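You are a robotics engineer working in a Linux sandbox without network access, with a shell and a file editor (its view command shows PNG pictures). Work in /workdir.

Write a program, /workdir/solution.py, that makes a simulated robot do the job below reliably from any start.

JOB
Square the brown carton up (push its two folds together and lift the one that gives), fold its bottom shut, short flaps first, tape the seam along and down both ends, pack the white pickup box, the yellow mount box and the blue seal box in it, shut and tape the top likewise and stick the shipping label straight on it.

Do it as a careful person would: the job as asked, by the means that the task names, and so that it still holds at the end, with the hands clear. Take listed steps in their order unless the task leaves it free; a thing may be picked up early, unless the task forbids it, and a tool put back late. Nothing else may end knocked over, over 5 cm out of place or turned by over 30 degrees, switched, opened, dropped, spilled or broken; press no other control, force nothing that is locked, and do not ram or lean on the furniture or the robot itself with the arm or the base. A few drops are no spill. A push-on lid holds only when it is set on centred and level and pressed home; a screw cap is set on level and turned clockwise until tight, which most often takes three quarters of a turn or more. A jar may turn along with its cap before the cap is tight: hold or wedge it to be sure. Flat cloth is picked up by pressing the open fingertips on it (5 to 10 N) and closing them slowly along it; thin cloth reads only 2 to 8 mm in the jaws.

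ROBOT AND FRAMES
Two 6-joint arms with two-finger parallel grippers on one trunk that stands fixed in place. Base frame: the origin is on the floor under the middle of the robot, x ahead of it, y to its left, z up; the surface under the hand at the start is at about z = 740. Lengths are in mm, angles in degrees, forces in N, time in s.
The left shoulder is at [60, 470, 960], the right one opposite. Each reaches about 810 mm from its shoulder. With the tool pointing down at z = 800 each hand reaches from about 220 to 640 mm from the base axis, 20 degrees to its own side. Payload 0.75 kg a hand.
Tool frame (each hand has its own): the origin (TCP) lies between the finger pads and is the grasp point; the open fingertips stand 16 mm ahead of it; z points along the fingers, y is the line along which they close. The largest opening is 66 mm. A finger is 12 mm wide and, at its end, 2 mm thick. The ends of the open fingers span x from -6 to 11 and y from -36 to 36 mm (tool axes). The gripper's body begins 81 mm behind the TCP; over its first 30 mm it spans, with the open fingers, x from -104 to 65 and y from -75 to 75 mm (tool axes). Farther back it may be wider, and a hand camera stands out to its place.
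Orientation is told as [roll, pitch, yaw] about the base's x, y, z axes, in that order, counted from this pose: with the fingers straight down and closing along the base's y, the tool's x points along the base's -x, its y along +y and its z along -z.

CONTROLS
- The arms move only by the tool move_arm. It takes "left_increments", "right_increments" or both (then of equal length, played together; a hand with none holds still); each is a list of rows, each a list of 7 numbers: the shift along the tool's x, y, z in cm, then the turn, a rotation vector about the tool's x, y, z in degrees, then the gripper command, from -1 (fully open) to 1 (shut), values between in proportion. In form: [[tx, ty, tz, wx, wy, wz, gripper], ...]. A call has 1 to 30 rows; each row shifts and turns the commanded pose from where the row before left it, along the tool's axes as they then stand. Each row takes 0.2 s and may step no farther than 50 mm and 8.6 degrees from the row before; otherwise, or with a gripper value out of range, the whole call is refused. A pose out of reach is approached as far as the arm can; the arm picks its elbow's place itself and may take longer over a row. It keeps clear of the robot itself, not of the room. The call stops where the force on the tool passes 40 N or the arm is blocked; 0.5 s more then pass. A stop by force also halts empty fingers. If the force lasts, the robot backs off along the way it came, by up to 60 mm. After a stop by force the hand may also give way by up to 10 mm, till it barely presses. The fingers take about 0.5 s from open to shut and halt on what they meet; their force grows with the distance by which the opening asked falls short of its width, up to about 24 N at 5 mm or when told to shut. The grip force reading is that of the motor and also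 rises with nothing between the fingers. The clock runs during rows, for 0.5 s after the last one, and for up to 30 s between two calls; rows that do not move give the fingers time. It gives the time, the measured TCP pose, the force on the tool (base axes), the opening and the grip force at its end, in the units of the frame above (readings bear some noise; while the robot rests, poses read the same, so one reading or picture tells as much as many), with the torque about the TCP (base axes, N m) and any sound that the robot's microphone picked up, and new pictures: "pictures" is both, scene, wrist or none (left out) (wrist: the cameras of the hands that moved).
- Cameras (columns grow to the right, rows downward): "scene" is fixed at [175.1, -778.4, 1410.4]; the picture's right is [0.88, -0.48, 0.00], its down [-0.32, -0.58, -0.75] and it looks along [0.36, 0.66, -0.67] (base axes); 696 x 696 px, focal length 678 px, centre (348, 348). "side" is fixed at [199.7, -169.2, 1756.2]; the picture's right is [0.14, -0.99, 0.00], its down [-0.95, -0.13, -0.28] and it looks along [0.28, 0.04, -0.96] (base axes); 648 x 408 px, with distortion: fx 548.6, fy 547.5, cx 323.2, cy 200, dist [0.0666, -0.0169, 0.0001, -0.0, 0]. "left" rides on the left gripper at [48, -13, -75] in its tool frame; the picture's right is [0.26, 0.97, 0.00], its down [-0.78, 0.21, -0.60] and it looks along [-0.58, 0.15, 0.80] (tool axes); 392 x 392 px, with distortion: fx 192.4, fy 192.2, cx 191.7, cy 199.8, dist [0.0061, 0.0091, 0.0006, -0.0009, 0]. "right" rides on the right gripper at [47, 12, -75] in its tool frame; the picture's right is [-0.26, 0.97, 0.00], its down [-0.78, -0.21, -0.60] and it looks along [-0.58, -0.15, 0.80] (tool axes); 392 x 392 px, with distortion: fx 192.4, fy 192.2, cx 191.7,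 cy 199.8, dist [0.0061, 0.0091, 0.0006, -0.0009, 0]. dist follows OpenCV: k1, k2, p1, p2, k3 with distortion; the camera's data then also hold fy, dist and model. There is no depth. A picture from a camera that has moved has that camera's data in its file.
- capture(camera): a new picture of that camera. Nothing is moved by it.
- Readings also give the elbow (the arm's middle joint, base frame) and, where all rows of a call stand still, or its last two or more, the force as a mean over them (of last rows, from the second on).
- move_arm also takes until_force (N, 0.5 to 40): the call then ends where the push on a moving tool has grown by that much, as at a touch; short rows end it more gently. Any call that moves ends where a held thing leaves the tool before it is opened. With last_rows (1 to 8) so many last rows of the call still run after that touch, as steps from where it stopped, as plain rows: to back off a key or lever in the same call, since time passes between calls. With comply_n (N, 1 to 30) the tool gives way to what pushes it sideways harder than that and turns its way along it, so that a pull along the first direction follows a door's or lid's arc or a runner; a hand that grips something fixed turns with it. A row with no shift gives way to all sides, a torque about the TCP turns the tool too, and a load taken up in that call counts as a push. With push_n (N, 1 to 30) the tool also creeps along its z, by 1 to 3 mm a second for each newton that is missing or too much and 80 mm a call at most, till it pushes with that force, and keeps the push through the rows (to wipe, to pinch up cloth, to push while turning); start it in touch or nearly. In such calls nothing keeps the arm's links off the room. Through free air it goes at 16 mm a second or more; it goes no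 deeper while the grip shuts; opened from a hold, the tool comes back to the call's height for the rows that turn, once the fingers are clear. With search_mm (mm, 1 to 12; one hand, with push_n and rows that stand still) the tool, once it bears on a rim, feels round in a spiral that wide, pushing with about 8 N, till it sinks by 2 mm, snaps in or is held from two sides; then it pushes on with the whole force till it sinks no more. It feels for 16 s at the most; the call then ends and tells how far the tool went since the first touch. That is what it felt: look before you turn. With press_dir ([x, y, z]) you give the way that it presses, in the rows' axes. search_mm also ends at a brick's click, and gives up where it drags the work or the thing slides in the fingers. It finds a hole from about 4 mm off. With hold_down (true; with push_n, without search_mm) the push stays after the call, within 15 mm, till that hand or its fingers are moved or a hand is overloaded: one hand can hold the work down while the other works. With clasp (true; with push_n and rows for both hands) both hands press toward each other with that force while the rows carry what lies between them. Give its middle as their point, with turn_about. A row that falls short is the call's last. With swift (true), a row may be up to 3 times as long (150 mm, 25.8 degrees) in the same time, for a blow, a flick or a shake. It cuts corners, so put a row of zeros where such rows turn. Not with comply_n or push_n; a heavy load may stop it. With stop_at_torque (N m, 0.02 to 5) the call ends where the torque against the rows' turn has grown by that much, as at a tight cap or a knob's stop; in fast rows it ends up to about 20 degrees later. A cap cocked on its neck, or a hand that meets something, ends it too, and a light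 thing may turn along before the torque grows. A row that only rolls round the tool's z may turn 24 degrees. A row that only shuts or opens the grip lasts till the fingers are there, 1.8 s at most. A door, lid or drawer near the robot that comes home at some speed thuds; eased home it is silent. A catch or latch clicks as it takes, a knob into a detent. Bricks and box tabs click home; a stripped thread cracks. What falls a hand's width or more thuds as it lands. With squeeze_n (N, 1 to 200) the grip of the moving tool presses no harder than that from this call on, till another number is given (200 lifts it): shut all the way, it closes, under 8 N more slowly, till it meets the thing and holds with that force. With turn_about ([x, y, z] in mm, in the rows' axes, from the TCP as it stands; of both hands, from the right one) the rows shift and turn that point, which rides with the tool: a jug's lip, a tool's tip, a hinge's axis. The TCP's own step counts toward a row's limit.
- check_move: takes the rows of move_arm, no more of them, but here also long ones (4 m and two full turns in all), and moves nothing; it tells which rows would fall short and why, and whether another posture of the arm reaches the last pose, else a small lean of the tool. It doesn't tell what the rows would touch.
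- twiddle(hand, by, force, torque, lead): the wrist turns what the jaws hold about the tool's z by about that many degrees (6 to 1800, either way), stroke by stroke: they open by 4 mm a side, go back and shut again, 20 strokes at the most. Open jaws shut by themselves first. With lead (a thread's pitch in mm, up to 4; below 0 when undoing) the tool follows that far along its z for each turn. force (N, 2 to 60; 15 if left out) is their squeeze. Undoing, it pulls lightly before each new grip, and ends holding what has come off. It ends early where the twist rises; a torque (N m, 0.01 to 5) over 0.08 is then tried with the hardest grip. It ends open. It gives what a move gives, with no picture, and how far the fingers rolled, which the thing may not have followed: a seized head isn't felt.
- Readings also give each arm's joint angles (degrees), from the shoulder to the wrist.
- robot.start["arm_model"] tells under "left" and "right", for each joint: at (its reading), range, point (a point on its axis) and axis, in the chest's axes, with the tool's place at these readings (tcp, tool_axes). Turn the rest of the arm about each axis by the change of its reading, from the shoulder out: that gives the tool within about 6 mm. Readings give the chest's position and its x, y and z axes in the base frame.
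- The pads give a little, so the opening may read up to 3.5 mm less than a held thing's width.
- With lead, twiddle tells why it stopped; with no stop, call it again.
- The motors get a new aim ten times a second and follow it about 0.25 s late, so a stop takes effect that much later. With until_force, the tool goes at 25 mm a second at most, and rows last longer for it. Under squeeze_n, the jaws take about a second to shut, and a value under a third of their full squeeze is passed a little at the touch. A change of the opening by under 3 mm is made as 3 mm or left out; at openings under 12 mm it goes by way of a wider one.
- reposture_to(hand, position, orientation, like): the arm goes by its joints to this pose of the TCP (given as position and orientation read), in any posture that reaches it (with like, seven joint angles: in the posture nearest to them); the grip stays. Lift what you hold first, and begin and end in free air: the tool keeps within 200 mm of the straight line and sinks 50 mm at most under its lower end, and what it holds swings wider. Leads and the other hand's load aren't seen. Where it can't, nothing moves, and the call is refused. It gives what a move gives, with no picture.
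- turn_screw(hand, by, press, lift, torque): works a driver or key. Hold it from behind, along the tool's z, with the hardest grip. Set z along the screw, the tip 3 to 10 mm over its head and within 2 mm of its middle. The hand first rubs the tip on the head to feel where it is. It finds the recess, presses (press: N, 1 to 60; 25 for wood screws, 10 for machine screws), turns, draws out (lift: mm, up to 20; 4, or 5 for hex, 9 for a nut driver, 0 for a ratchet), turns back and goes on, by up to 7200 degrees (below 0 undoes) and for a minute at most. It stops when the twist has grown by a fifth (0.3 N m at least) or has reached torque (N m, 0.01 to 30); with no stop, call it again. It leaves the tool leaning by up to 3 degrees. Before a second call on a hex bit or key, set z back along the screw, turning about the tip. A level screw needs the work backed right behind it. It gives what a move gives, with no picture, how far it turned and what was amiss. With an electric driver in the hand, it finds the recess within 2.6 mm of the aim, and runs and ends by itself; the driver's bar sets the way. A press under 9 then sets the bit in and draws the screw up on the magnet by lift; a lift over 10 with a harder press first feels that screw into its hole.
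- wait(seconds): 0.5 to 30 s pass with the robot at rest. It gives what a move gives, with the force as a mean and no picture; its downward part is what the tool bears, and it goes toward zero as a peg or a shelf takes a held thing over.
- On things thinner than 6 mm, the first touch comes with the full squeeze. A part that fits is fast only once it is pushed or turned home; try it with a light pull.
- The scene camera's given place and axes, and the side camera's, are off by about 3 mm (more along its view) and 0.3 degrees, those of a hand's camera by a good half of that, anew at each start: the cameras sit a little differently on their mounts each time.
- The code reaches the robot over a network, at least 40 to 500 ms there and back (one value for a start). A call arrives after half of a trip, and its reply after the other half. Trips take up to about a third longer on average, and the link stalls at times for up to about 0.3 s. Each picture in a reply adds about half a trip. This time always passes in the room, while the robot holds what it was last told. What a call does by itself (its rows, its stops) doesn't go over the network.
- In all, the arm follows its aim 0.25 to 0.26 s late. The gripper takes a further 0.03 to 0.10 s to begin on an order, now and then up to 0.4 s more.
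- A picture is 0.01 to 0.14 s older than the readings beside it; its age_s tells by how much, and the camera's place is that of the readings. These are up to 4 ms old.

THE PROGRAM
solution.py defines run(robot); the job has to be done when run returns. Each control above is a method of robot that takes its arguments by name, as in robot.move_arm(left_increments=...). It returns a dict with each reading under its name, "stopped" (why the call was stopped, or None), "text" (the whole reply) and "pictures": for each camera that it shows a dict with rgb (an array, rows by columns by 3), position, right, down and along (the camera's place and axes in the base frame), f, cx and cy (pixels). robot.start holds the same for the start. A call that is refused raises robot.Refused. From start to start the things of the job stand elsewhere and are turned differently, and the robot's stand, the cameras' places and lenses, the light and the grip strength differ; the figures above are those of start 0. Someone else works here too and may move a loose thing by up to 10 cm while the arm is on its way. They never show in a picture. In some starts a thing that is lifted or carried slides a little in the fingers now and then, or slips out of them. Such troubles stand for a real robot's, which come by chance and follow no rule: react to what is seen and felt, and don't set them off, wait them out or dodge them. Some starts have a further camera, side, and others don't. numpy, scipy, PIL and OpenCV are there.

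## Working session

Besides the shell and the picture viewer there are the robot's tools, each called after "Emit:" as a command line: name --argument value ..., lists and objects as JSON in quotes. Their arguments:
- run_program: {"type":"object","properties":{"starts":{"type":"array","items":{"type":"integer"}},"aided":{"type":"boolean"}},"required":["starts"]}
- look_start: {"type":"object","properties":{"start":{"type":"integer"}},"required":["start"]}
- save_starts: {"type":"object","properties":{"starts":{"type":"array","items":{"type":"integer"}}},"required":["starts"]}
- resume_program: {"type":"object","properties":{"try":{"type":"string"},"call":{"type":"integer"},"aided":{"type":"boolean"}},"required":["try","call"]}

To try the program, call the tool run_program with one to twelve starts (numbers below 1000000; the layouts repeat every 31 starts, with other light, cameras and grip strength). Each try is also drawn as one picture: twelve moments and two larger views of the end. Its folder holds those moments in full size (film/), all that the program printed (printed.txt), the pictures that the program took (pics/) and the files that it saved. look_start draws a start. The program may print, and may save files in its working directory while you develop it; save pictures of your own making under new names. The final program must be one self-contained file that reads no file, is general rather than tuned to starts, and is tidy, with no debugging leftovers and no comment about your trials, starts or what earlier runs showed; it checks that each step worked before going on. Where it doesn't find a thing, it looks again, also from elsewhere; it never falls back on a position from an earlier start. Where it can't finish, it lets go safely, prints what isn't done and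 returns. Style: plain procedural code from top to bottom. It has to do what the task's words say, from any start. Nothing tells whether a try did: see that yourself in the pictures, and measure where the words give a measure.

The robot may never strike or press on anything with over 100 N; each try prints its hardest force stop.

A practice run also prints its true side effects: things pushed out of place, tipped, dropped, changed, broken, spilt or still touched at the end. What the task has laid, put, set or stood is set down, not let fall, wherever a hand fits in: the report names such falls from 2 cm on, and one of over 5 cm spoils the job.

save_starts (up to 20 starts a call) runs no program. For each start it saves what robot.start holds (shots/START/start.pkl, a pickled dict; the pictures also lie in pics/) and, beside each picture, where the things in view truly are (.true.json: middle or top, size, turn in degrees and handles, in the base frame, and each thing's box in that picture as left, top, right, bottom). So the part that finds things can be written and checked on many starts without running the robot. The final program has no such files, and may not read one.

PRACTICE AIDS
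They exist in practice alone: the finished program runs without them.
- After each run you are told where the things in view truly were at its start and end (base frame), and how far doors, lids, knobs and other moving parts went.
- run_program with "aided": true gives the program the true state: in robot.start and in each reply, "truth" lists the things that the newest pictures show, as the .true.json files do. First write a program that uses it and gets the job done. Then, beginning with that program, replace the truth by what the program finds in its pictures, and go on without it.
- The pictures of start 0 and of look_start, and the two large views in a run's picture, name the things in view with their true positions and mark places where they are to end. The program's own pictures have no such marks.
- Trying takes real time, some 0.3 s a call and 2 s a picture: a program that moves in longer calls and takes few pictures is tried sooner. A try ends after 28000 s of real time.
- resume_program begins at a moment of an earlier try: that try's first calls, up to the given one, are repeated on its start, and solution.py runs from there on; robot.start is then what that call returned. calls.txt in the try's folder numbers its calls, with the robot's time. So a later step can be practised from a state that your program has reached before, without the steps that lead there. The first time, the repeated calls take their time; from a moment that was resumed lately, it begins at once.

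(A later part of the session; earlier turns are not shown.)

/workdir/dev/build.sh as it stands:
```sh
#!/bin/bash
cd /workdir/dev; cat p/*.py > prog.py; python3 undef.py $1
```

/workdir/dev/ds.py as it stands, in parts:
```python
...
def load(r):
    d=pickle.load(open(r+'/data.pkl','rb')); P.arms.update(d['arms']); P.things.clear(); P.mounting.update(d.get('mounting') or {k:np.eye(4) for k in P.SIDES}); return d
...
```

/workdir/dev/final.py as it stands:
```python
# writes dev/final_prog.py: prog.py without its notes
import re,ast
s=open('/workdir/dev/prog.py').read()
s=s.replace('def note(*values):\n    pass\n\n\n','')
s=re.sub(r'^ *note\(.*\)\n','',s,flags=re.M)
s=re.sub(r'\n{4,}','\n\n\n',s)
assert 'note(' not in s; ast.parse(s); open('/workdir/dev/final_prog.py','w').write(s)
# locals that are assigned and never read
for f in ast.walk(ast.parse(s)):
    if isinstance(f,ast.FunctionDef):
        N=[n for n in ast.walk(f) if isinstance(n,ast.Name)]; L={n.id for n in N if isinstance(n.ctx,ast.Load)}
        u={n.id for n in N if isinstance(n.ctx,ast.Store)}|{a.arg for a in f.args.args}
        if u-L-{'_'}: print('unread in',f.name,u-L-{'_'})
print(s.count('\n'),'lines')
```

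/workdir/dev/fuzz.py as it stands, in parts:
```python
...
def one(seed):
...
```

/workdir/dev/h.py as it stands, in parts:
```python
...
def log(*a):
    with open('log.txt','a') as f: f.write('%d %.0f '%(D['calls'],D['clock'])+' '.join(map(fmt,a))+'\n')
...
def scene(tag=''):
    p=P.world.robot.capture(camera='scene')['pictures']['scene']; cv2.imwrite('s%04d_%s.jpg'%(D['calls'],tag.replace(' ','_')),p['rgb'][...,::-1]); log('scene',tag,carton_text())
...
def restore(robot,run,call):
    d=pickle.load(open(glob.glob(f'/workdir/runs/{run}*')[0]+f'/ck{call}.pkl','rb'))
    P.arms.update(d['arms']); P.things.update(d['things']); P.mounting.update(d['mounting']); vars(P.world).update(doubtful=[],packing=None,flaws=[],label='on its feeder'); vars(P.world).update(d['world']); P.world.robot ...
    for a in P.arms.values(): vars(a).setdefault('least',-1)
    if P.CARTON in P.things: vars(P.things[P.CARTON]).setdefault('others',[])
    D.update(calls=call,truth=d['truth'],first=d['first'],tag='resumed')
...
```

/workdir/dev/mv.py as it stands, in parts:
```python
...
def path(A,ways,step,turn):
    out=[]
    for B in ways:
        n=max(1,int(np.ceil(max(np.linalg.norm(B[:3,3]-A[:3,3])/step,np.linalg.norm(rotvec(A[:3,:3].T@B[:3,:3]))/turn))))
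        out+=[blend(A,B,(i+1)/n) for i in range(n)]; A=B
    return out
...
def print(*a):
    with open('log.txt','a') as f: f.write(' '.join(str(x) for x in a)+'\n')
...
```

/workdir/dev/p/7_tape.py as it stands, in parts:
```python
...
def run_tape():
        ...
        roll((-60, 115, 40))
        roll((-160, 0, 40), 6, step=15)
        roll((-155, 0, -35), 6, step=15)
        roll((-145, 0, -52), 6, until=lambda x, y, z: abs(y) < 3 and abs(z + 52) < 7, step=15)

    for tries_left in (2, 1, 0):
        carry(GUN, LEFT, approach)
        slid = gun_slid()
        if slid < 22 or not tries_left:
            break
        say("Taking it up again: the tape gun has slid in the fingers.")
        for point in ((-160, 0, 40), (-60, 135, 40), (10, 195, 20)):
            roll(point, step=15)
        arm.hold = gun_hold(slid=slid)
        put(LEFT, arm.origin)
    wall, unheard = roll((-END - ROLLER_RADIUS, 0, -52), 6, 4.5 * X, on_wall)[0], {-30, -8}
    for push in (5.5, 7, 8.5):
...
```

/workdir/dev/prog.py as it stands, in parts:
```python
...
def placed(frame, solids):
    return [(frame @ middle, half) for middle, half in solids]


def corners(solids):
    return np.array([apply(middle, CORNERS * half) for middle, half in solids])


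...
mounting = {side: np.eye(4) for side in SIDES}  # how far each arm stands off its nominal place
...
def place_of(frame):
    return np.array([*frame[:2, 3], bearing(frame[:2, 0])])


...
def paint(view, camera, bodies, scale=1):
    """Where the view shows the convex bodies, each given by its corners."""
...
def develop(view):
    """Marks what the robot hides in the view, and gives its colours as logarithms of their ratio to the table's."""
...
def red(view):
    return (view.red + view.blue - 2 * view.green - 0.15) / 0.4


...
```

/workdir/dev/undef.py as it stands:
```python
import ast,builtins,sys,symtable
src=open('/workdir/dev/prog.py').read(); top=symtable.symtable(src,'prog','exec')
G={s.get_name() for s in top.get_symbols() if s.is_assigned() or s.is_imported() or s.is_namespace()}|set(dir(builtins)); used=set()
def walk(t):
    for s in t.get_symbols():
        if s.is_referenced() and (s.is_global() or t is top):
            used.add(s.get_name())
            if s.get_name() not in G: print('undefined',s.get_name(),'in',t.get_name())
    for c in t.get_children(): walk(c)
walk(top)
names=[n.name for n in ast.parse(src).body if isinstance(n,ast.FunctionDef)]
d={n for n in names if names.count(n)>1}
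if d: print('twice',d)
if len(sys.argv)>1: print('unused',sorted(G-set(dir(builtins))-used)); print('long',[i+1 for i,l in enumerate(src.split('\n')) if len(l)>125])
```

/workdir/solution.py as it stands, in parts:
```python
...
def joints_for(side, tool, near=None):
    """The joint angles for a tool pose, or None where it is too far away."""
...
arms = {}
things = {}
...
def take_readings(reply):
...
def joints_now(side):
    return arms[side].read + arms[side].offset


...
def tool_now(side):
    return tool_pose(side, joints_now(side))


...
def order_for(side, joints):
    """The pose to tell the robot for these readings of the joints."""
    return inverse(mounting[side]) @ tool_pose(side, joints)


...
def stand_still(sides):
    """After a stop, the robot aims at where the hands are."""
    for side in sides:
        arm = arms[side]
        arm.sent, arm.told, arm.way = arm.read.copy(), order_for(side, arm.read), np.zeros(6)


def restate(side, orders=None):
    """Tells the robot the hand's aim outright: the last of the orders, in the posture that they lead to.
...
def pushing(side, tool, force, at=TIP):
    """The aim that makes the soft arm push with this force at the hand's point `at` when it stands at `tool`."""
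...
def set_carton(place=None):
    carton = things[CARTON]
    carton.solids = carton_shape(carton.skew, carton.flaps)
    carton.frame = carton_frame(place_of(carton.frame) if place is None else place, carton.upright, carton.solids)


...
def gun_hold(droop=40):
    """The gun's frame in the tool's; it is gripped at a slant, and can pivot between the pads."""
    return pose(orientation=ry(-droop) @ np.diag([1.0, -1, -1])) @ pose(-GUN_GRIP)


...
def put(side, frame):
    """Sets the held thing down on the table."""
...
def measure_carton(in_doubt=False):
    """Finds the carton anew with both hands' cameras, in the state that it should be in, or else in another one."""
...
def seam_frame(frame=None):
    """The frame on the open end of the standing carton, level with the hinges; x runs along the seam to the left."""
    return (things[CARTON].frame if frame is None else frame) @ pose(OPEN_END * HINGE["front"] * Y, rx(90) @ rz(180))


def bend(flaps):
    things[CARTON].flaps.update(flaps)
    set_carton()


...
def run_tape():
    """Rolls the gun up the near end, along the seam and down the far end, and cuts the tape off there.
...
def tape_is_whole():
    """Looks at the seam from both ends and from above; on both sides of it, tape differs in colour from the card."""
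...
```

```bash
cd /workdir/dev; sed -i 's/if slid < 22 or not tries_left/if slid < 14 or not tries_left/' p/7_tape.py; ./build.sh x; cat dall; cat fuzz.py; ls -ld --time-style=full-iso ../runs/110_start274 ../runs/109_start274 ../runs/108_start274; nproc
```

```text
unused ['box_look', 'run', 'standing']
long []
#!/bin/bash
cd /workdir/dev; (python3 dryrun.py 0 1 4 5 7 8 9 10 11 12 15 > /tmp/a.txt & python3 dryrun.py 16 20 21 22 23 24 25 26 28 30 > /tmp/b.txt; wait; cat /tmp/a.txt /tmp/b.txt) > /tmp/c.txt; echo ok: $(grep " ok " /tmp/c.txt | cut -d' ' -f1); grep FAIL /tmp/c.txt | cut -c1-200 | head -6
# fuzz.py FROM TO [STEP] : whole job on the mock from real checkpoints, with other calibrations, noise, moved boxes and slips
from dryrun import *
import glob,re,copy,dryrun
P.orders_for=dryrun._r
CK={}
for d in sorted(glob.glob('/workdir/runs/*/log.txt')):
    m=re.search(r'^(\d+) \d+ >> make_room',open(d).read(),re.M); f=m and d[:-7]+'ck%s.pkl'%m[1]
    if m and int(d.split('/')[3][:3])>=82 and os.path.exists(f): CK.setdefault(int(d.split('start')[1].split('/')[0].split('_')[0])%31,[]).append(f)
ALL=[f for v in CK.values() for f in v if int(f.split('/')[3][:3])>=86]
said=[]; ev=[]; G={}
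def ik(k,T,near): return P.joints_for(k,P.eased(k,P.mounting[k]@T,1),near)
class Mock(Mock):
    def move_arm(s,**kw):
        for k in P.SIDES:
            for row in kw.get(k+'_increments') or []:
                assert np.linalg.norm(row[:3])<=5.001 and np.linalg.norm(row[3:6])<=8.6 and abs(row[6])<=1,row
                s.T[k]=s.T[k]@P.pose(np.array(row[:3])*10,P.rotation(row[3:6])); s.q[k]=ik(k,s.T[k],s.q[k]); s.o[k]=33*(1-row[6])
        return s.rep()
    def reposture_to(s,hand,position,orientation,like):
        s.T[hand]=P.pose(position,Rot.from_euler('xyz',orientation,degrees=True).as_matrix()@P.DOWN); s.q[hand]=ik(hand,s.T[hand],np.delete(like,2)); return s.rep()
def inside(name):
    floor=P.seam_frame()@P.pose(-101*P.Z); P.rest('right'); P.look_at('left',floor[:3,3],0,0,260,8); return False
P.lies_inside=inside
def say(t):
    tb=sys.exc_info()[2]
    if 'slipped' not in t: said.append(t[t.find(':')+2:][:70]+str([x.name for x in traceback.extract_tb(tb) if 'prog' in x.filename][1:][-5:]))
P.say=say; P.note=lambda *a:None
def free(name,F):
    t=P.things[name]; pts=P.apply(F,P.wire(t.solids,15))
    return P.gap(pts,P.obstacles([name,'table']))>2 and min(map(P.inside_table,P.footprint(F,t.solids)))>0
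def jog(name,far,turn):
    g=G['g']
    for _ in range(30):
        d=g.uniform(-1,1,2)*far; F=P.on_table(*P.place_of(P.things[name].frame)+(*d,g.uniform(-turn,turn)))
        if P.norm(d)<far and free(name,F): P.things[name].frame=F; return d.round()
_mc,_pick,_put,_drag=P.measure_carton,P.pick,P.put,P.drag
def mc(*a,**k):
    g=G['g']; c=P.things[P.CARTON]; sh=g.normal(0,1,3)*((5,5,2) if G.pop('moved',0) or c.skew>15 else (1,1,.3))
    if c.upright and g.random()<0.012: sh=g.uniform(-1,1,3)*(60,80,12); ev.append(('shove',G['what'],sh.round()))
    P.set_carton(P.place_of(c.frame)+sh)
    if 30<c.skew<45: c.skew=g.uniform(28,48)
    elif c.skew==85: c.skew=g.uniform(70,90)
    _mc(*a,**k)
def drag(start,end,sides,*a):
    _drag(start,end,sides,*a); G['moved']=1
    if len(sides)==1: P.set_carton(end+(0,0,G['g'].normal(0,4)))
def pick(name,side,*a):
    g=G['g']
    if name!=P.GUN and g.random()<0.10: ev.append(('moved',name,jog(name,100,20)))
    _pick(name,side,*a)
    if g.random()<0.08:
        arm=P.arms[side]; P.things[name].frame=arm.origin; ev.append(('slip',name,jog(name,35,25))); arm.held,arm.load,arm.least=None,None,-1
        raise P.Dropped('slipped')
def put(side,frame):
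    name=P.arms[side].held; _put(side,frame); jog(name,9 if name==P.GUN else 5,4)
P.measure_carton,P.pick,P.put,P.drag=mc,pick,put,drag
def one(seed):
    g=G['g']=np.random.default_rng(seed); n=sorted(CK)[seed%len(CK)]; f=CK[n][g.integers(len(CK[n]))]; said.clear(); ev.clear()
    r=Mock(0); P.wake(r); d=pickle.load(open(f,'rb')); e=pickle.load(open(ALL[g.integers(len(ALL))],'rb'))
    P.mounting.update(e['mounting'])
    for s in P.SIDES: P.arms[s].offset=e['arms'][s].offset
    P.things.update(d['things']); P.world.table=(d['world']['table']+g.normal(0,4,2)).astype(np.float32); P.things[P.CARTON].others=[]
    for k,t in P.things.items():
        if k!=P.CARTON: t.solids=P.SHAPES[k]; t.frame=P.on_table(*P.place_of(t.frame)+g.normal(0,1,3)*(3,3,1))
    P.set_carton(P.place_of(P.things[P.CARTON].frame)+g.normal(0,1,3)*(3,3,.5)); res='ok'
    for what,step in P.STEPS[1:]:
        G['what']=what
        if not P.accomplish(what,step): res='FAIL '+what; break
    return n,res
if __name__=='__main__':
    for seed in range(*map(int,sys.argv[1:])):
        t=time.time()
        try: n,res=one(seed)
        except Exception as e: n,res=-1,'CRASH '+repr(e)+str([(x.name,x.lineno) for x in traceback.extract_tb(sys.exc_info()[2])][-4:])
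        print(seed,'L%d'%n,res,'%.0fs'%(time.time()-t),*(list(dict.fromkeys(said))[:3]+[ev] if said or res!='ok' else ()),flush=True)
drwxr-xr-x 4 agent agent 4096 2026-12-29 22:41:05.638704105 +0000 ../runs/108_start274
drwxr-xr-x 4 agent agent 4096 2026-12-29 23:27:18.038579599 +0000 ../runs/109_start274
drwxr-xr-x 4 agent agent 4096 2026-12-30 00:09:00.834467201 +0000 ../runs/110_start274
2
```

```bash
cd /workdir/dev; cat > t_slid.py <<'E'
from fuzz import *
n=[0]
def gs():
    n[0]+=1; return 24 if n[0]%2 else 0
P.gun_slid=gs
for seed in range(*map(int,sys.argv[1:])):
    t=time.time(); L,res=one(seed); print(seed,L,res,'%.0fs'%(time.time()-t),list(dict.fromkeys(said)),flush=True)
E
(python3 t_slid.py 0 6 > /tmp/slid_a.txt 2>&1 &) ; grep -n ">> run_tape" ../runs/102_start253/log.txt; sed -n '/^def wake/,/^def [a-z_]*(/p' prog.py; cat ../runs/110_start274/printed.txt | cut -c1-400; python3 - <<'E'
import sys; sys.path.insert(0,'/workdir/dev')
import pickle,re,prog as P,numpy as np
np.set_printoptions(suppress=True,precision=1,linewidth=200)
c=re.findall(r'^(\d+) \d+ >> run_tape',open('/workdir/runs/102_start253/log.txt').read(),re.M)[-1]
d=pickle.load(open(f'/workdir/runs/102_start253/ck{c}.pkl','rb'))
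print({k:(v if k not in('solids','others') else len(v)) for k,v in vars(d['things'][P.CARTON]).items()})
print({k:None if t.frame is None else P.place_of(t.frame) for k,t in d['things'].items()})
print({k:(v if k!='table' else 0) for k,v in d['world'].items()})
print(list(vars(d['arms']['left'])))
E
sed -n '/^def set_carton/,/^def /p;/^def seam_frame/,/^def /p;/^def standing/,/^def /p' prog.py
```

```text
85:419 807 >> run_tape
176:807 1618 >> run_tape
def wake(robot):
    vars(world).update(robot=robot, packed=[], packing=None, doubtful=[], flaws=[], home_of_gun=None,
                       label="on its feeder")
    things.clear()
    for side in SIDES:
        mounting[side] = np.eye(4)
        arms[side] = SimpleNamespace(offset=np.zeros(6), held=None, load=None, jaws=OPEN, least=-1)
    take_readings(robot.start)
    stand_still(SIDES)
    for side, arm in arms.items():
        arm.lens = arm.mount = inverse(tool_now(side)) @ camera_in(robot.start["pictures"][side])


# ---------------------------------------------------------------- the things' shapes

# The carton's own frame: x along the front wall, y towards the far end, z towards the back wall.
LONG, SHORT, FLAP, CARD = 220.0, 150.0, 75.0, 3.5
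HINGE = {"front": 50.5, "right": 47.0, "back": 50.5, "left": 47.0}  # of a wall's flaps, from the wall's middle
OPEN_END, FAR_END = -1, 1  # the end that is being worked on, and the other one
FLAT = 2.0


def carton_shape(skew=90.0, flaps=None):
clock 1785.4
left_position [270.7, -105.8, 983.4]
left_orientation [-7.9, -52.3, -41.4]
left_force [0.3, -7.1, -2.6]
left_torque [0.33, -0.08, 0.17]
left_opening 21.7
left_gripper_force 32.9
right_position [438.9, 41.8, 870.8]
right_force [-1.9, -4.2, 17.1]
stopped None
heard None
scene {'name': 'brown carton', 'centre': [449.0, -40.0, 792.0], 'size': [220.0, 101.0, 4.0], 'yaw': -135.0, 'tilt': 90, 'foot_top_z': [742.0, 843.0]}
scene {'name': 'red tape gun', 'centre': [277.0, -126.0, 939.0], 'size': [307.0, 125.0, 58.0], 'yaw': 166.0, 'tilt': 80, 'foot_top_z': [778.0, 1101.0], 'handles': [[307.0, -119.0, 1029.0]]}
left {'name': 'brown carton', 'centre': [449.0, -40.0, 792.0], 'size': [220.0, 101.0, 4.0], 'yaw': -135.0, 'tilt': 90, 'foot_top_z': [742.0, 843.0]}
left {'name': 'red tape gun', 'centre': [277.0, -126.0, 939.0], 'size': [307.0, 125.0, 58.0], 'yaw': 166.0, 'tilt': 80, 'foot_top_z': [777.0, 1101.0], 'handles': [[307.0, -119.0, 1029.0]]}
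right {'name': 'brown carton', 'centre': [449.0, -40.0, 792.0], 'size': [220.0, 101.0, 4.0], 'yaw': -135.0, 'tilt': 90, 'foot_top_z': [742.0, 843.0]}
right {'name': 'red tape gun', 'centre': [277.0, -126.0, 939.0], 'size': [307.0, 125.0, 58.0], 'yaw': 166.0, 'tilt': 80, 'foot_top_z': [777.0, 1101.0], 'handles': [[307.0, -119.0, 1029.0]]}
{'upright': True, 'skew': np.float64(92.04749115956344), 'flaps': {('front', 1): 90.0, ('right', 1): 90.0, ('back', 1): 90.0, ('left', 1): 90.0, ('front', -1): 90.0, ('back', -1): 90.0, ('left', -1): 85.0, ('right', -1): 85.0}, 'others': 4, 'solids': 12, 'frame': array([[ -0.7,   0. ,   0.7, 388.8],
       [ -0.7,  -0. ,  -0.7,   9.5],
       [  0. ,  -1. ,   0. , 794. ],
       [  0. ,   0. ,   0. ,   1. ]])}
{'brown carton': array([ 388.8,    9.5, -134.5]), 'label feeder': array([ 489.8, -447.8,   -0.2]), 'tape gun': array([552.5, 297.1, -51.5]), 'white box': None, 'yellow box': None, 'blue box': None, 'leaflet': array([ 740., -150.,    0.])}
{'packed': ['white box', 'yellow box', 'blue box'], 'packing': 'blue box', 'doubtful': [], 'flaws': [], 'home_of_gun': array([[  0.2,   1. ,   0. , 526.4],
       [ -1. ,   0.2,   0. , 233.2],
       [ -0. ,   0. ,   1. , 740. ],
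       [  0. ,   0. ,   0. ,   1. ]]), 'label': 'on its feeder', 'table': 0, 'spot': array([388.,  10.]), 'dodge': 0, 'flat_place': array([405., -60., -90.])}
['offset', 'held', 'load', 'jaws', 'least', 'read', 'opening', 'sent', 'told', 'way', 'lens', 'mount', 'hold', 'origin']
def standing(size):
    return [cuboid((-size[0] / 2, -size[1] / 2, 0), (size[0] / 2, size[1] / 2, size[2]))]


def on_table(x, y, yaw):
def set_carton(place=None):
    carton = things[CARTON]
    carton.solids = carton_shape(carton.skew, carton.flaps)
    carton.frame = carton_frame(place_of(carton.frame) if place is None else place, carton.upright, carton.solids)


def carton_state(**changes):
def seam_frame(frame=None):
    """The frame on the open end of the standing carton, level with the hinges; x runs along the seam to the left."""
    return (things[CARTON].frame if frame is None else frame) @ pose(OPEN_END * HINGE["front"] * Y, rx(90) @ rz(180))


def bend(flaps):
```

```bash
cd /workdir; sed -n 255,470p dev/prog.py; ls runs/110_start274 runs/110_start274/pics; grep -n "" runs/108_start274/calls.txt | sed -n '735,780p' | awk '{print $1,$2,$4}' | tr '\n' ';'
```

```text
TABLE = 740.0
FIXTURES = {"stand": cuboid((-420, -700, 735), (178, 700, 835)),
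            "table": cuboid((-500, -1500, 640), (1500, 1500, TABLE))}
REST = np.array([5.0, -15, 85, 0, 100, 5])

# What is known of the arms and of the things on the table; run() fills these in.
world = SimpleNamespace(robot=None)
arms = {}
things = {}


def say(text):
    print(text, flush=True)


def take_readings(reply):
    for side, arm in arms.items():
        if side + "_position" in reply:
            turn = Rotation.from_euler("xyz", reply[side + "_orientation"], degrees=True).as_matrix()
            coarse = np.delete(reply[side + "_joint angles"], 2)
            fine = joints_for(side, mounting[side] @ pose(reply[side + "_position"], turn @ DOWN), coarse)
            arm.read = fine if fine is not None and np.abs(fine - coarse).max() < 1.5 else coarse
            arm.opening = reply[side + "_opening"]
    return reply


def ask(control, **arguments):
    try:
        return take_readings(getattr(world.robot, control)(**arguments))
    except world.robot.Refused as why:
        raise Trouble(str(why)) from None


def check_grips():
    """Fingers that have shut on nothing have lost what they held; it lies about where the hand is."""
    for side, arm in arms.items():
        if arm.opening < arm.least:
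            name = arm.held
            if name:
                things[name].frame = on_table(*place_of(tool_now(side) @ arm.hold))
            arm.held, arm.load, arm.least = None, None, -1
            raise Dropped(f"the {name or 'flap'} slipped out of the {side} hand")


def joints_now(side):
    return arms[side].read + arms[side].offset


def joints_aimed(side):
    return arms[side].sent + arms[side].offset


def tool_now(side):
    return tool_pose(side, joints_now(side))


def tool_aimed(side):
    return tool_pose(side, joints_aimed(side))


def posture_for(side, tool, later=()):
    """The posture for a pose, with the wrist turned so that the later poses keep the joints off their limits."""
    def room(joints):
        least = margin(joints)
        for pose_ahead in later:
            joints = joints_for(side, eased(side, pose_ahead, 2), joints)
            least = min(least, margin(joints))
        return min(least, 25)

    joints = joints_for(side, tool)
    if joints is not None:
        joints = max(joints, wrap(joints * (1, 1, 1, 1, -1, 1) + (0, 0, 0, 180, 0, 180)), key=room)
    if margin(joints) < 0:
        raise Trouble(f"the {side} hand cannot reach {np.round(tool[:3, 3])}")
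    return joints


def order_for(side, joints):
    """The pose to tell the robot for these readings of the joints."""
    return inverse(mounting[side]) @ tool_pose(side, joints)


def orders_for(side, poses):
    """What to tell the robot so that the hand goes through the poses, despite its sag and the joints' friction."""
    arm, orders = arms[side], []
    joints, way = arm.sent, arm.way
    for goal in poses:
        before, joints = joints, joints_for(side, eased(side, goal, 2, 15), joints + arm.offset)
        if joints is None or margin(joints - arm.offset) < -1.5:
            raise Trouble(f"the {side} hand cannot reach {np.round(goal[:3, 3])}")
        tool, points, spindles = chain(side, joints)
        torques = HAND_WEIGHT * (np.cross(spindles, apply(tool, -100 * Z) - points) @ Z)
        if arm.held == GUN:
            torques += GUN_WEIGHT * (np.cross(spindles, apply(tool @ arm.hold, GUN_MIDDLE) - points) @ Z)
        joints = np.clip(joints - arm.offset, *(LIMITS + (0.2, -0.2)).T)
        way = np.clip(way + (joints - before) / 0.2, -1, 1)
        orders.append(order_for(side, joints + np.degrees(torques / 1000 / STIFFNESS) + way * FRICTION))
    return orders, joints, way


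def apart(a, b, step, turn):
    return max(norm(b[:3, 3] - a[:3, 3]) / step, norm(rotation_vector(a[:3, :3].T @ b[:3, :3])) / turn)


def divided(stages, step, turn):
    """The stages from the second on, with as many between them as keeps the steps and turns this small."""
    return [{side: blend(a[side], b[side], share) for side in a} for a, b in zip(stages, stages[1:])
            for share in shares(int(max(apart(a[side], b[side], step, turn) for side in a)) + 1)]


def rows_for(side, orders):
    steps = [inverse(a[side]) @ b[side] for a, b in zip(orders, orders[1:])]
    return [[*(step[:3, 3] / 10).tolist(), *rotation_vector(step[:3, :3]).tolist(), 1 - 2 * arms[side].jaws / OPEN]
            for step in steps]


def move(*stages, step=30, turn=7, pause=0, **options):
    """Moves through the stages, each a pose for one hand or both, and gives what was heard on the way."""
    sides, heard, done, shortfalls = list(stages[0]), "", 0, 0
    path = divided([{side: tool_aimed(side) for side in sides}, *stages], step, turn) + [stages[-1]] * pause
    plans = {side: orders_for(side, [stage[side] for stage in path]) for side in sides}
    orders = [{side: arms[side].told for side in sides}]
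    orders += divided(orders + [{side: plans[side][0][k] for side in sides} for k in range(len(path))], 49, 8.4)
    while done < len(orders) - 1:
        part = orders[done:done + 31]
        reply = ask("move_arm", **{side + "_increments": rows_for(side, part) for side in sides}, **options)
        heard += str(reply.get("heard") or "")
        short = [int(re.search(r"\d+", text)[0]) for key, text in reply.items() if "out of reach" in key]
        shortfalls += bool(short)
        if reply["stopped"] or shortfalls > 4:
            stand_still(sides)
            check_grips()
            # Card that only lay between open fingers also counts as a held thing when it leaves them.
            if "held thing" not in (reply["stopped"] or ""):
                raise Trouble(reply["stopped"] or "a hand cannot follow its way")
            rest_of_path = path[min(nearest(path, tool_now) + 1, len(path) - 1):]
            return heard + move(*rest_of_path, step=step + 1, turn=turn + 0.1, **options)
        if short:
            done += min(short) + nearest(part[min(short):], lambda side: order_for(side, arms[side].read))
            done = min(done + 1, len(orders) - 1)
            note("short", short, done, len(orders))
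            for side in sides:
                restate(side, [order[side] for order in orders[:done + 1]])
        else:
            done += len(part) - 1
    for side in sides:
        arm = arms[side]
        arm.told, arm.way = orders[-1][side], plans[side][2]
        arm.sent = joints_for(side, tool_pose(side, plans[side][1]), arm.read)
    check_grips()
    return heard


def nearest(stages, pose_of):
    return int(np.argmin([sum(apart(pose_of(side), stage[side], 10, 3) for side in stage) for stage in stages]))


def stand_still(sides):
    """After a stop, the robot aims at where the hands are."""
    for side in sides:
        arm = arms[side]
        arm.sent, arm.told, arm.way = arm.read.copy(), order_for(side, arm.read), np.zeros(6)


def restate(side, orders=None):
    """Tells the robot the hand's aim outright: the last of the orders, in the posture that they lead to.

    Steps that are added up let the aim wander, and can lose their way where the wrist is straight.
    """
    arm = arms[side]
    joints = arm.sent
    for order in orders or [arm.told]:
        joints = joints_for(side, eased(side, mounting[side] @ order, 1), joints)
    turn = Rotation.from_matrix(order[:3, :3] @ DOWN).as_euler("xyz", degrees=True)
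    try:
        ask("reposture_to", hand=side, position=order[:3, 3].tolist(), orientation=turn.tolist(),
            like=np.insert(joints, 2, 0).tolist())
    except Trouble:
        ask("wait", seconds=0.5)


def settle(goals, within=1.5, tries=2):
    """Takes out the sag and the friction by which the soft arms fall short of their aim."""
    for _ in range(tries):
        better = {}
        for side, goal in goals.items():
            joints = joints_for(side, goal, joints_now(side))
            if norm(goal[:3, 3] - tool_now(side)[:3, 3]) > within and joints is not None:
                better[side] = tool_pose(side, joints_aimed(side) + joints - joints_now(side))
        if better:
            move(better)


def near(goals, within):
    return all(norm(apply(goal, TIP) - apply(tool_now(side), TIP)) < within for side, goal in goals.items())


def go(*stages, **options):
    move(*stages, **options)
    settle(stages[-1])


def pushing(side, tool, force, at=TIP):
    """The aim that makes the soft arm push with this force at the hand's point `at` when it stands at `tool`."""
    tool = eased(side, tool, 6, 15)
    joints = joints_for(side, tool, joints_aimed(side))
    if joints is None:
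        raise Trouble(f"the {side} hand cannot reach {np.round(tool[:3, 3])}")
    _, points, spindles = chain(side, joints)
    torques = np.cross(spindles, apply(tool, at) - points) @ force / 1000
    return tool_pose(side, joints + np.degrees(torques / STIFFNESS))


def jaws(sides, opening, squeeze=200):
    for side in sides:
runs/110_start274:
calls.txt
film
film.png
m_left.png
m_right.png
m_scene.png
pics
printed.txt
solution.py

runs/110_start274/pics:
850_scene.json
850_scene.png
851_left.json
851_left.png
852_right.json
852_right.png
735:735 1658.3 capture;736:736 1663.6 move_arm;737:737 1664.7 reposture_to;738:738 1666.4 move_arm;739:739 1671.4 move_arm;740:740 1672.4 reposture_to;741:741 1673.5 move_arm;742:742 1674.5 move_arm;743:743 1676.0 move_arm;744:744 1680.1 move_arm;745:745 1681.8 move_arm;746:746 1686.5 move_arm;747:747 1687.5 reposture_to;748:748 1688.8 move_arm;749:749 1689.9 move_arm;750:750 1693.7 move_arm;751:751 1695.3 move_arm;752:752 1696.7 move_arm;753:753 1698.3 move_arm;754:754 1705.4 move_arm;755:755 1708.5 move_arm;756:756 1709.5 reposture_to;757:757 1711.0 move_arm;758:758 1715.2 move_arm;759:759 1717.6 move_arm;760:760 1722.2 move_arm;761:761 1724.9 move_arm;762:762 1726.7 move_arm;763:763 1733.8 move_arm;764:764 1736.8 move_arm;765:765 1737.8 reposture_to;766:766 1738.2 capture;767:767 1743.4 move_arm;768:768 1744.5 reposture_to;769:769 1745.8 move_arm;770:770 1746.9 move_arm;771:771 1747.9 move_arm;772:772 1748.2 capture;773:773 1750.5 move_arm;774:774 1752.2 move_arm;775:775 1754.0 move_arm;776:776 1756.3 move_arm;777:777 1764.2 move_arm;778:778 1767.8 move_arm;779:779 1768.9 reposture_to;780:780 1771.2 move_arm;
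```

```bash
cd /workdir; cat /tmp/slid_a.txt; cat > dev/w_slid.py <<'E'
import sys; sys.path.insert(0,'/workdir/dev')
from h import *
import re
@guard
def run(robot):
    restore(robot,'111_start274',116); L,R=P.LEFT,P.RIGHT
    d=pickle.load(open('/workdir/runs/102_start253/ck807.pkl','rb'))
    P.things[P.CARTON]=d['things'][P.CARTON]; P.set_carton((394.7,14.3,-135))
    for b in P.BOXES: P.things[b].frame=None
    for k in ('packed','packing','spot','dodge','flat_place'): setattr(P.world,k,d['world'][k])
    P.take_readings(robot.start); P.stand_still(P.SIDES)
    a=P.arms[R]; a.jaws=a.opening; a.sent=P.joints_for(R,P.pushing(R,P.tool_now(R),-12*P.Z),P.joints_now(R))-a.offset; a.told=P.order_for(R,a.sent)
    P.arms[L].hold=P.gun_hold(39); P.restate(L)
    carry=P.carry
    def first(*a,**k): P.carry=carry
    P.carry=first
    P.run_tape(); scene('taped')
    P.bend(dict.fromkeys(P.SHORT_FLAPS, 90.0)); stand=P.arms[L].origin
    P.carry(P.GUN,L,lambda:P.put(L,stand)); P.measure_carton(in_doubt=True)
    log('whole',P.tape_is_whole()); scene('end')
E
cp dev/w_slid.py solution.py
cd dev; python3 - <<'E'
import os; os.chdir('/tmp')
import sys; sys.path.insert(0,'/workdir/dev')
from h import *
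restore(None,'111_start274',116); print(P.arms['left'].held,P.place_of(P.arms['left'].origin),P.arms['left'].least,P.arms['left'].jaws,list(vars(P.world)))
d=pickle.load(open('/workdir/runs/102_start253/ck807.pkl','rb')); P.things[P.CARTON]=d['things'][P.CARTON]; P.set_carton((394.7,14.3,-135)); print(P.seam_frame().round(1)[:3].tolist(), d['arms']['right'].jaws)
E
cat ../runs/110_start274/calls.txt | tail -5
```

```text
tape gun [524. 328. -80.] 13.7 0.0 ['robot', 'doubtful', 'packing', 'flaws', 'label', 'packed', 'home_of_gun', 'table']
[[0.7, -0.7, -0.0, 394.7], [0.7, 0.7, -0.0, 14.3], [0.0, 0.0, 1.0, 844.5]] 66.0
785 1784.2 s move_arm
786 1785.4 s move_arm
787 1785.7 s capture
788 1786.3 s capture
789 1786.9 s capture
```

Emit:
resume_program --try "108_start274" --call 786 --aided true

```text
start 274: the program ran to its end; ended at 1880 s after 48 calls; force stops 0; side effects: pack carton back top is still touched; pack carton front top is still touched; pack gun is still touched; picture: runs/112_start274/film.png
truly, at the start (base frame, mm): white pickup box middle [380.0, -408.0, 757.0], turned 44.0 degrees; brown carton inside top [414.0, 39.0, 818.0], turned -90.0 degrees; yellow mount box middle [368.0, 284.0, 760.0], turned -10.0 degrees; blue seal box middle [388.0, 191.0, 755.0], turned 168.0 degrees; shipping label middle [490.0, -350.0, 815.0], turned -90.0 degrees; brown carton back bottom flap middle [370.0, -111.0, 751.0], turned to 0.0 degrees (shut 90.0, open 0.0); brown carton right bottom flap middle [374.0, -146.0, 744.0], turned to -0.0 degrees (shut 90.0, open 0.0); brown carton back wall middle [459.0, -111.0, 751.0], turned to 178.0 degrees (shut 90.0, open 0.0); brown carton left bottom flap middle [374.0, 74.0, 748.0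], turned to 0.0 degrees (shut 90.0, open 0.0); brown carton right wall middle [458.0, -146.0, 744.0], turned to 2.0 degrees (shut 90.0, open 0.0); brown carton front bottom flap middle [370.0, 39.0, 742.0], turned to 0.0 degrees (shut 90.0, open 0.0); brown carton left wall middle [459.0, 74.0, 748.0], turned to 2.0 degrees (shut 90.0, open 0.0); brown carton back top flap middle [547.0, -111.0, 751.0], turned to 0.0 degrees (shut 90.0, open 0.0); brown carton right top flap middle [543.0, -146.0, 744.0], turned to -0.0 degrees (shut 90.0, open 0.0); brown carton left top flap middle [544.0, 74.0, 748.0], turned to 0.0 degrees (shut 90.0, open 0.0); red tape gun middle [524.0, 331.0, 769.0], turned -80.0 degrees
truly, at the end (base frame, mm): brown carton middle [449.0, -39.0, 792.0], turned -135.0 degrees; shipping label middle [490.0, -350.0, 815.0], turned -90.0 degrees; brown carton left top flap middle [446.0, 64.0, 839.0], turned to 90.0 degrees (shut 90.0, open 0.0); brown carton front top flap middle [422.0, -12.0, 843.0], turned to 90.3 degrees (shut 90.0, open 0.0); brown carton back top flap middle [363.0, 38.0, 843.0], turned to 90.3 degrees (shut 90.0, open 0.0); red tape gun middle [295.0, -91.0, 998.0], turned -113.0 degrees; brown carton left wall middle [471.0, 92.0, 792.0], turned to 87.5 degrees (shut 90.0, open 0.0); brown carton back wall middle [336.0, 65.0, 792.0], turned to 92.5 degrees (shut 90.0, open 0.0); brown carton right top flap middle [339.0, -39.0, 839.0], turned to 90.0 degrees (shut 90.0, open 0.0); brown carton right wall middle [313.0, -67.0, 792.0], turned to 87.5 degrees (shut 90.0, open 0.0); leaflet middle [839.0, -50.0, 873.0], turned -90.0 degrees; label feeder middle [516.0, -350.0, 777.0], turned -90.0 degrees
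truly, parts that move: brown carton back bottom flap turns from 90 (shut) to 0 (open) degrees: 0 at the start, 0 to 0 on the way, 0 at the end; brown carton right bottom flap turns from 90 (shut) to 0 (open) degrees: -0 at the start, -0 to -0 on the way, -0 at the end; brown carton back wall turns from 90 (shut) to 0 (open) degrees: 178 at the start, 92.5 to 178 on the way, 92.5 at the end; brown carton left bottom flap turns from 90 (shut) to 0 (open) degrees: 0 at the start, 0 to 0 on the way, 0 at the end; brown carton right wall turns from 90 (shut) to 0 (open) degrees: 2 at the start, 2 to 87.5 on the way, 87.5 at the end; brown carton front bottom flap turns from 90 (shut) to 0 (open) degrees: 0 at the start, 0 to 0 on the way, 0 at the end; brown carton left wall turns from 90 (shut) to 0 (open) degrees: 2 at the start, 2 to 87.5 on the way, 87.5 at the end; brown carton back top flap turns from 90 (shut) to 0 (open) degrees: 0 at the start, 0 to 90.3 on the way, 90.3 at the end
```

```bash
cd /workdir; cp bak/final_108.py solution.py; cat runs/112_start274/log.txt | cut -c1-260; cat /tmp/slid_a.txt
```

```text
117 1786 >> run_tape
118 1786 hold 30 39 0.78
118 1786 SAY Taking it up again: the tape gun has slid in the fingers. 
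119 1790 roller [-160 0 40] [-158 -0 44] [-1 0 -3] 
120 1793 roller [-60 135 40] [-60 136 37] [-1 -0 -1] 
121 1796 roller [10 195 20] [9 195 20] [-0 -0 -1] 
121 1796 >> put left
129 1814 >> pick tape gun left
133 1820 tape gun [525 322 -79] 2 err [1 -4 -0]
138 1828 tape gun [525 322 -79] 2 err [1 -4 -0]
147 1852 roller [10 190 -45] [11 191 -44] [-1 -0 -1] 
148 1856 roller [10 109 -45] [11 113 -46] [-1 -3 -0] 
149 1856 roller [10 109 -45] [10 110 -46] [-1 -4 0] 
150 1858 roller [0 125 -40] [1 120 -41] [-2 -0 1] 
151 1861 roller [-60 115 40] [-60 115 42] [-2 -0 -1] 
152 1864 roller [-160 0 40] [-159 -0 42] [-2 -0 -2] 
153 1866 roller [-155 0 -35] [-158 -2 -31] [-0 1 -5] 
154 1867 roller [-145 0 -52] [-144 0 -54] [-1 1 -4] 
155 1867 hold 20 -3 0.77
156 1870 roller [-126 0 -52] [-127 3 -62] [-1 -1 3] rip
157 1871 roller [-127 0 -30] [-128 0 -36] [-1 -1 7] rip, snap, rip
158 1872 roller [-127 0 -8] [-125 -1 -10] [-1 -1 9] rip
159 1875 roller [-127 0 16] [-114 -2 24] [-1 1 3] 
160 1876 roller [-102 0 31] [-102 2 28] [-1 -1 5] 
161 1878 roller [-100 0 16] [-102 -2 18] [0 0 0] rip
162 1879 roller [-100 0 16] [-101 -1 18] [1 1 0] 
162 1879 ERROR [('run', 17), ('run_tape', 2012), ('withdraw', 489), ('move', 381), ('ask', 286)] Trouble('-1.003030303030303 is not a number from -1 to 1')
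163 1879 scene error true [392 13 -135] z792 sk88 bT90 fT90 lT90 rT90
163 1879 end, real 280 s, cpu 5
0 0 ok 37s ['the tape gun has slid in the fingers.[]']
1 1 ok 39s ['the tape gun has slid in the fingers.[]']
2 2 ok 36s ['the tape gun has slid in the fingers.[]']
3 3 ok 28s ['the tape gun has slid in the fingers.[]']
4 4 ok 24s ['the tape gun has slid in the fingers.[]']
5 5 ok 26s ['the tape gun has slid in the fingers.[]']
```

View /workdir/runs/112_start274/film.png

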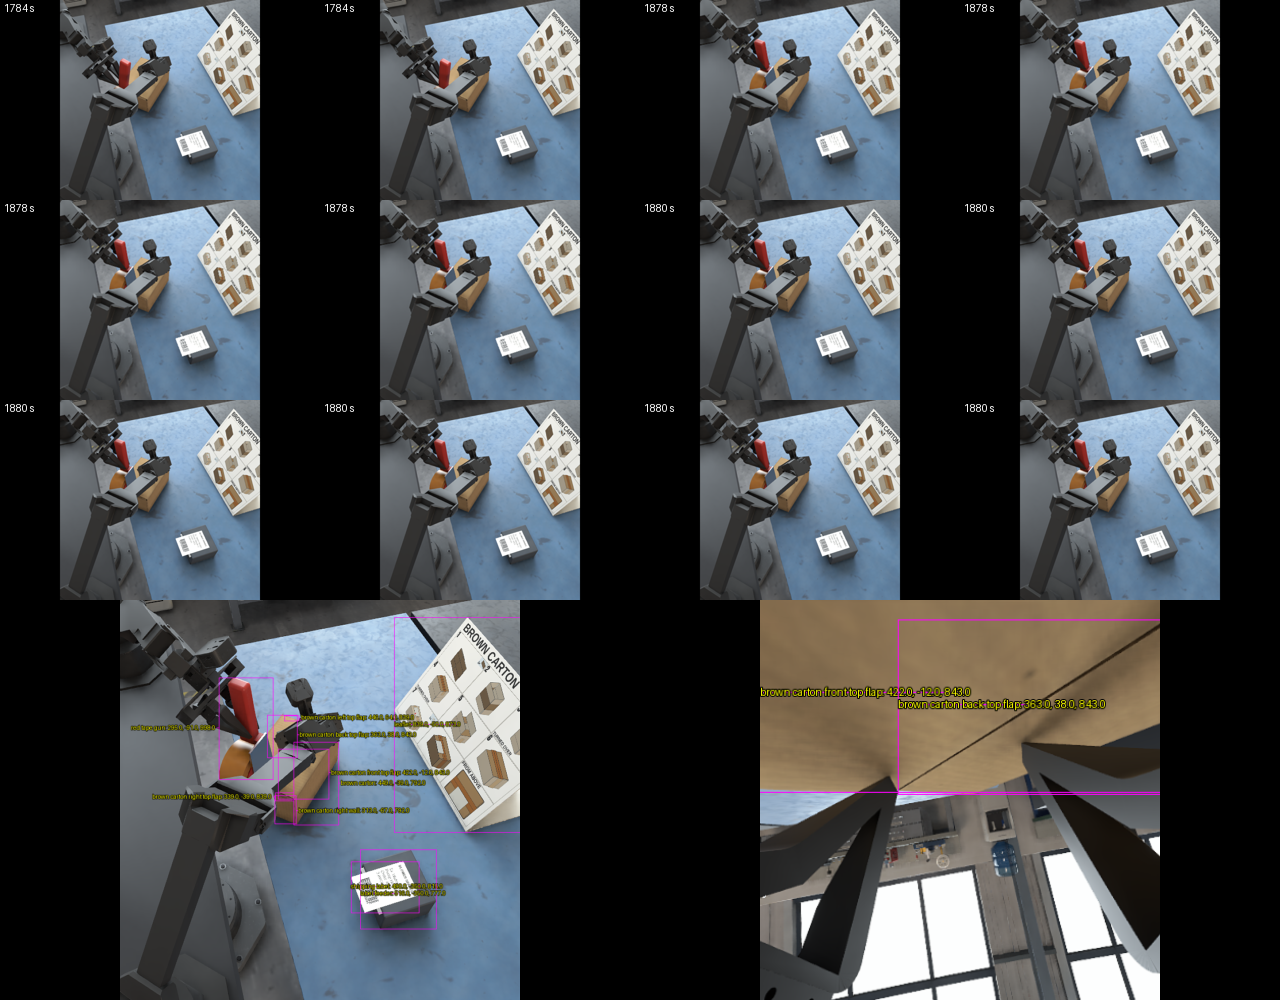

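```bash
cd /workdir/dev; ./build.sh x; python3 final.py; diff ../bak/final_108.py final_prog.py; python3 -m py_compile final_prog.py && python3 -m pyflakes final_prog.py 2>/dev/null; grep -n "note(\|import h\|/workdir\|open(" final_prog.py; ls ../runs | tail -3
```

```text
unused ['box_look', 'run', 'standing']
long []
2405 lines
1174c1174
< def gun_hold(droop=40):
---
> def gun_hold(droop=40, slid=0):
1176c1176
<     return pose(orientation=ry(-droop) @ np.diag([1.0, -1, -1])) @ pose(-GUN_GRIP)
---
>     return pose(orientation=ry(-droop) @ np.diag([1.0, -1, -1])) @ pose(-GUN_GRIP - slid * Z)
1898a1899,1912
> def gun_slid():
>     """How far the gun has slid out between the fingers, by where the hand's camera shows its red parts."""
>     view, lens = snapshot(LEFT), arms[LEFT].lens
>     finger = FINGER_SHADE + Y * (view.opening / 2 + 1)
>     seen, tinted = paint(view, lens, [finger, finger * (1, -1, 1)]) == 0, red(view) > 0.5
> 
>     def likeness(hold):
>         shape = paint(view, lens, corners(placed(gun_hold(*hold), GUN_RED))) > 0
>         return (shape & tinted & seen).sum() / ((shape | tinted) & seen).sum()
> 
>     hold = max(product(range(20, 69, 2), range(-3, 40, 3)), key=likeness)
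>     return hold[1] if likeness(hold) > 0.6 else 0
> 
> 
1946c1960,1969
<     carry(GUN, LEFT, approach)
---
>     for tries_left in (2, 1, 0):
>         carry(GUN, LEFT, approach)
>         slid = gun_slid()
>         if slid < 14 or not tries_left:
>             break
>         say("Taking it up again: the tape gun has slid in the fingers.")
>         for point in ((-160, 0, 40), (-60, 135, 40), (10, 195, 20)):
>             roll(point, step=15)
>         arm.hold = gun_hold(slid=slid)
>         put(LEFT, arm.origin)
111_start274
111_start280
112_start274
```

```bash
cd /workdir/dev; cat > t_hold.py <<'E'
import sys; sys.path.insert(0,'/workdir/dev')
import prog as P, pickle, numpy as np, cv2
from itertools import product
d=pickle.load(open('/workdir/runs/112_start274/data.pkl','rb')); P.arms.update(d['arms']); P.mounting.update(d['mounting']); P.things.update(d['things'])
out=[]
for v in d['views']:
    if v.call in (118,155):
        view=P.develop(v); lens=P.arms['left'].lens; finger=P.FINGER_SHADE+P.Y*(view.opening/2+1)
        seen,t=P.paint(view,lens,[finger,finger*(1,-1,1)])==0,P.red(view)>.5
        sh=lambda h:P.paint(view,lens,P.corners(P.placed(P.gun_hold(*h),P.GUN_RED)))>0
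        def L(h): s=sh(h); return (s&t&seen).sum()/((s|t)&seen).sum()
        h=max(product(range(0,69,2),range(-15,49,3)),key=L); print(v.call,h,L(h),'| by slid:',[(s,round(max(L((dr,s)) for dr in range(20,69,2)),2)) for s in range(-3,40,6)])
        o=view.rgb[...,::-1].copy(); cv2.drawContours(o,cv2.findContours(sh(h).astype(np.uint8),cv2.RETR_LIST,cv2.CHAIN_APPROX_NONE)[0],-1,(0,255,0),1); out+=[o]
cv2.imwrite('/tmp/a.png',np.hstack(out))
E
python3 t_hold.py; cp final_prog.py ../solution.py; cp final_prog.py ../bak/final_113.py
```

```text
118 (28, 42) 0.7847326255454959 | by slid: [(-3, np.float64(0.4)), (3, np.float64(0.47)), (9, np.float64(0.53)), (15, np.float64(0.58)), (21, np.float64(0.63)), (27, np.float64(0.68)), (33, np.float64(0.76)), (39, np.float64(0.78))]
155 (20, -3) 0.7697027307293467 | by slid: [(-3, np.float64(0.77)), (3, np.float64(0.7)), (9, np.float64(0.61)), (15, np.float64(0.53)), (21, np.float64(0.46)), (27, np.float64(0.41)), (33, np.float64(0.43)), (39, np.float64(0.44))]
```

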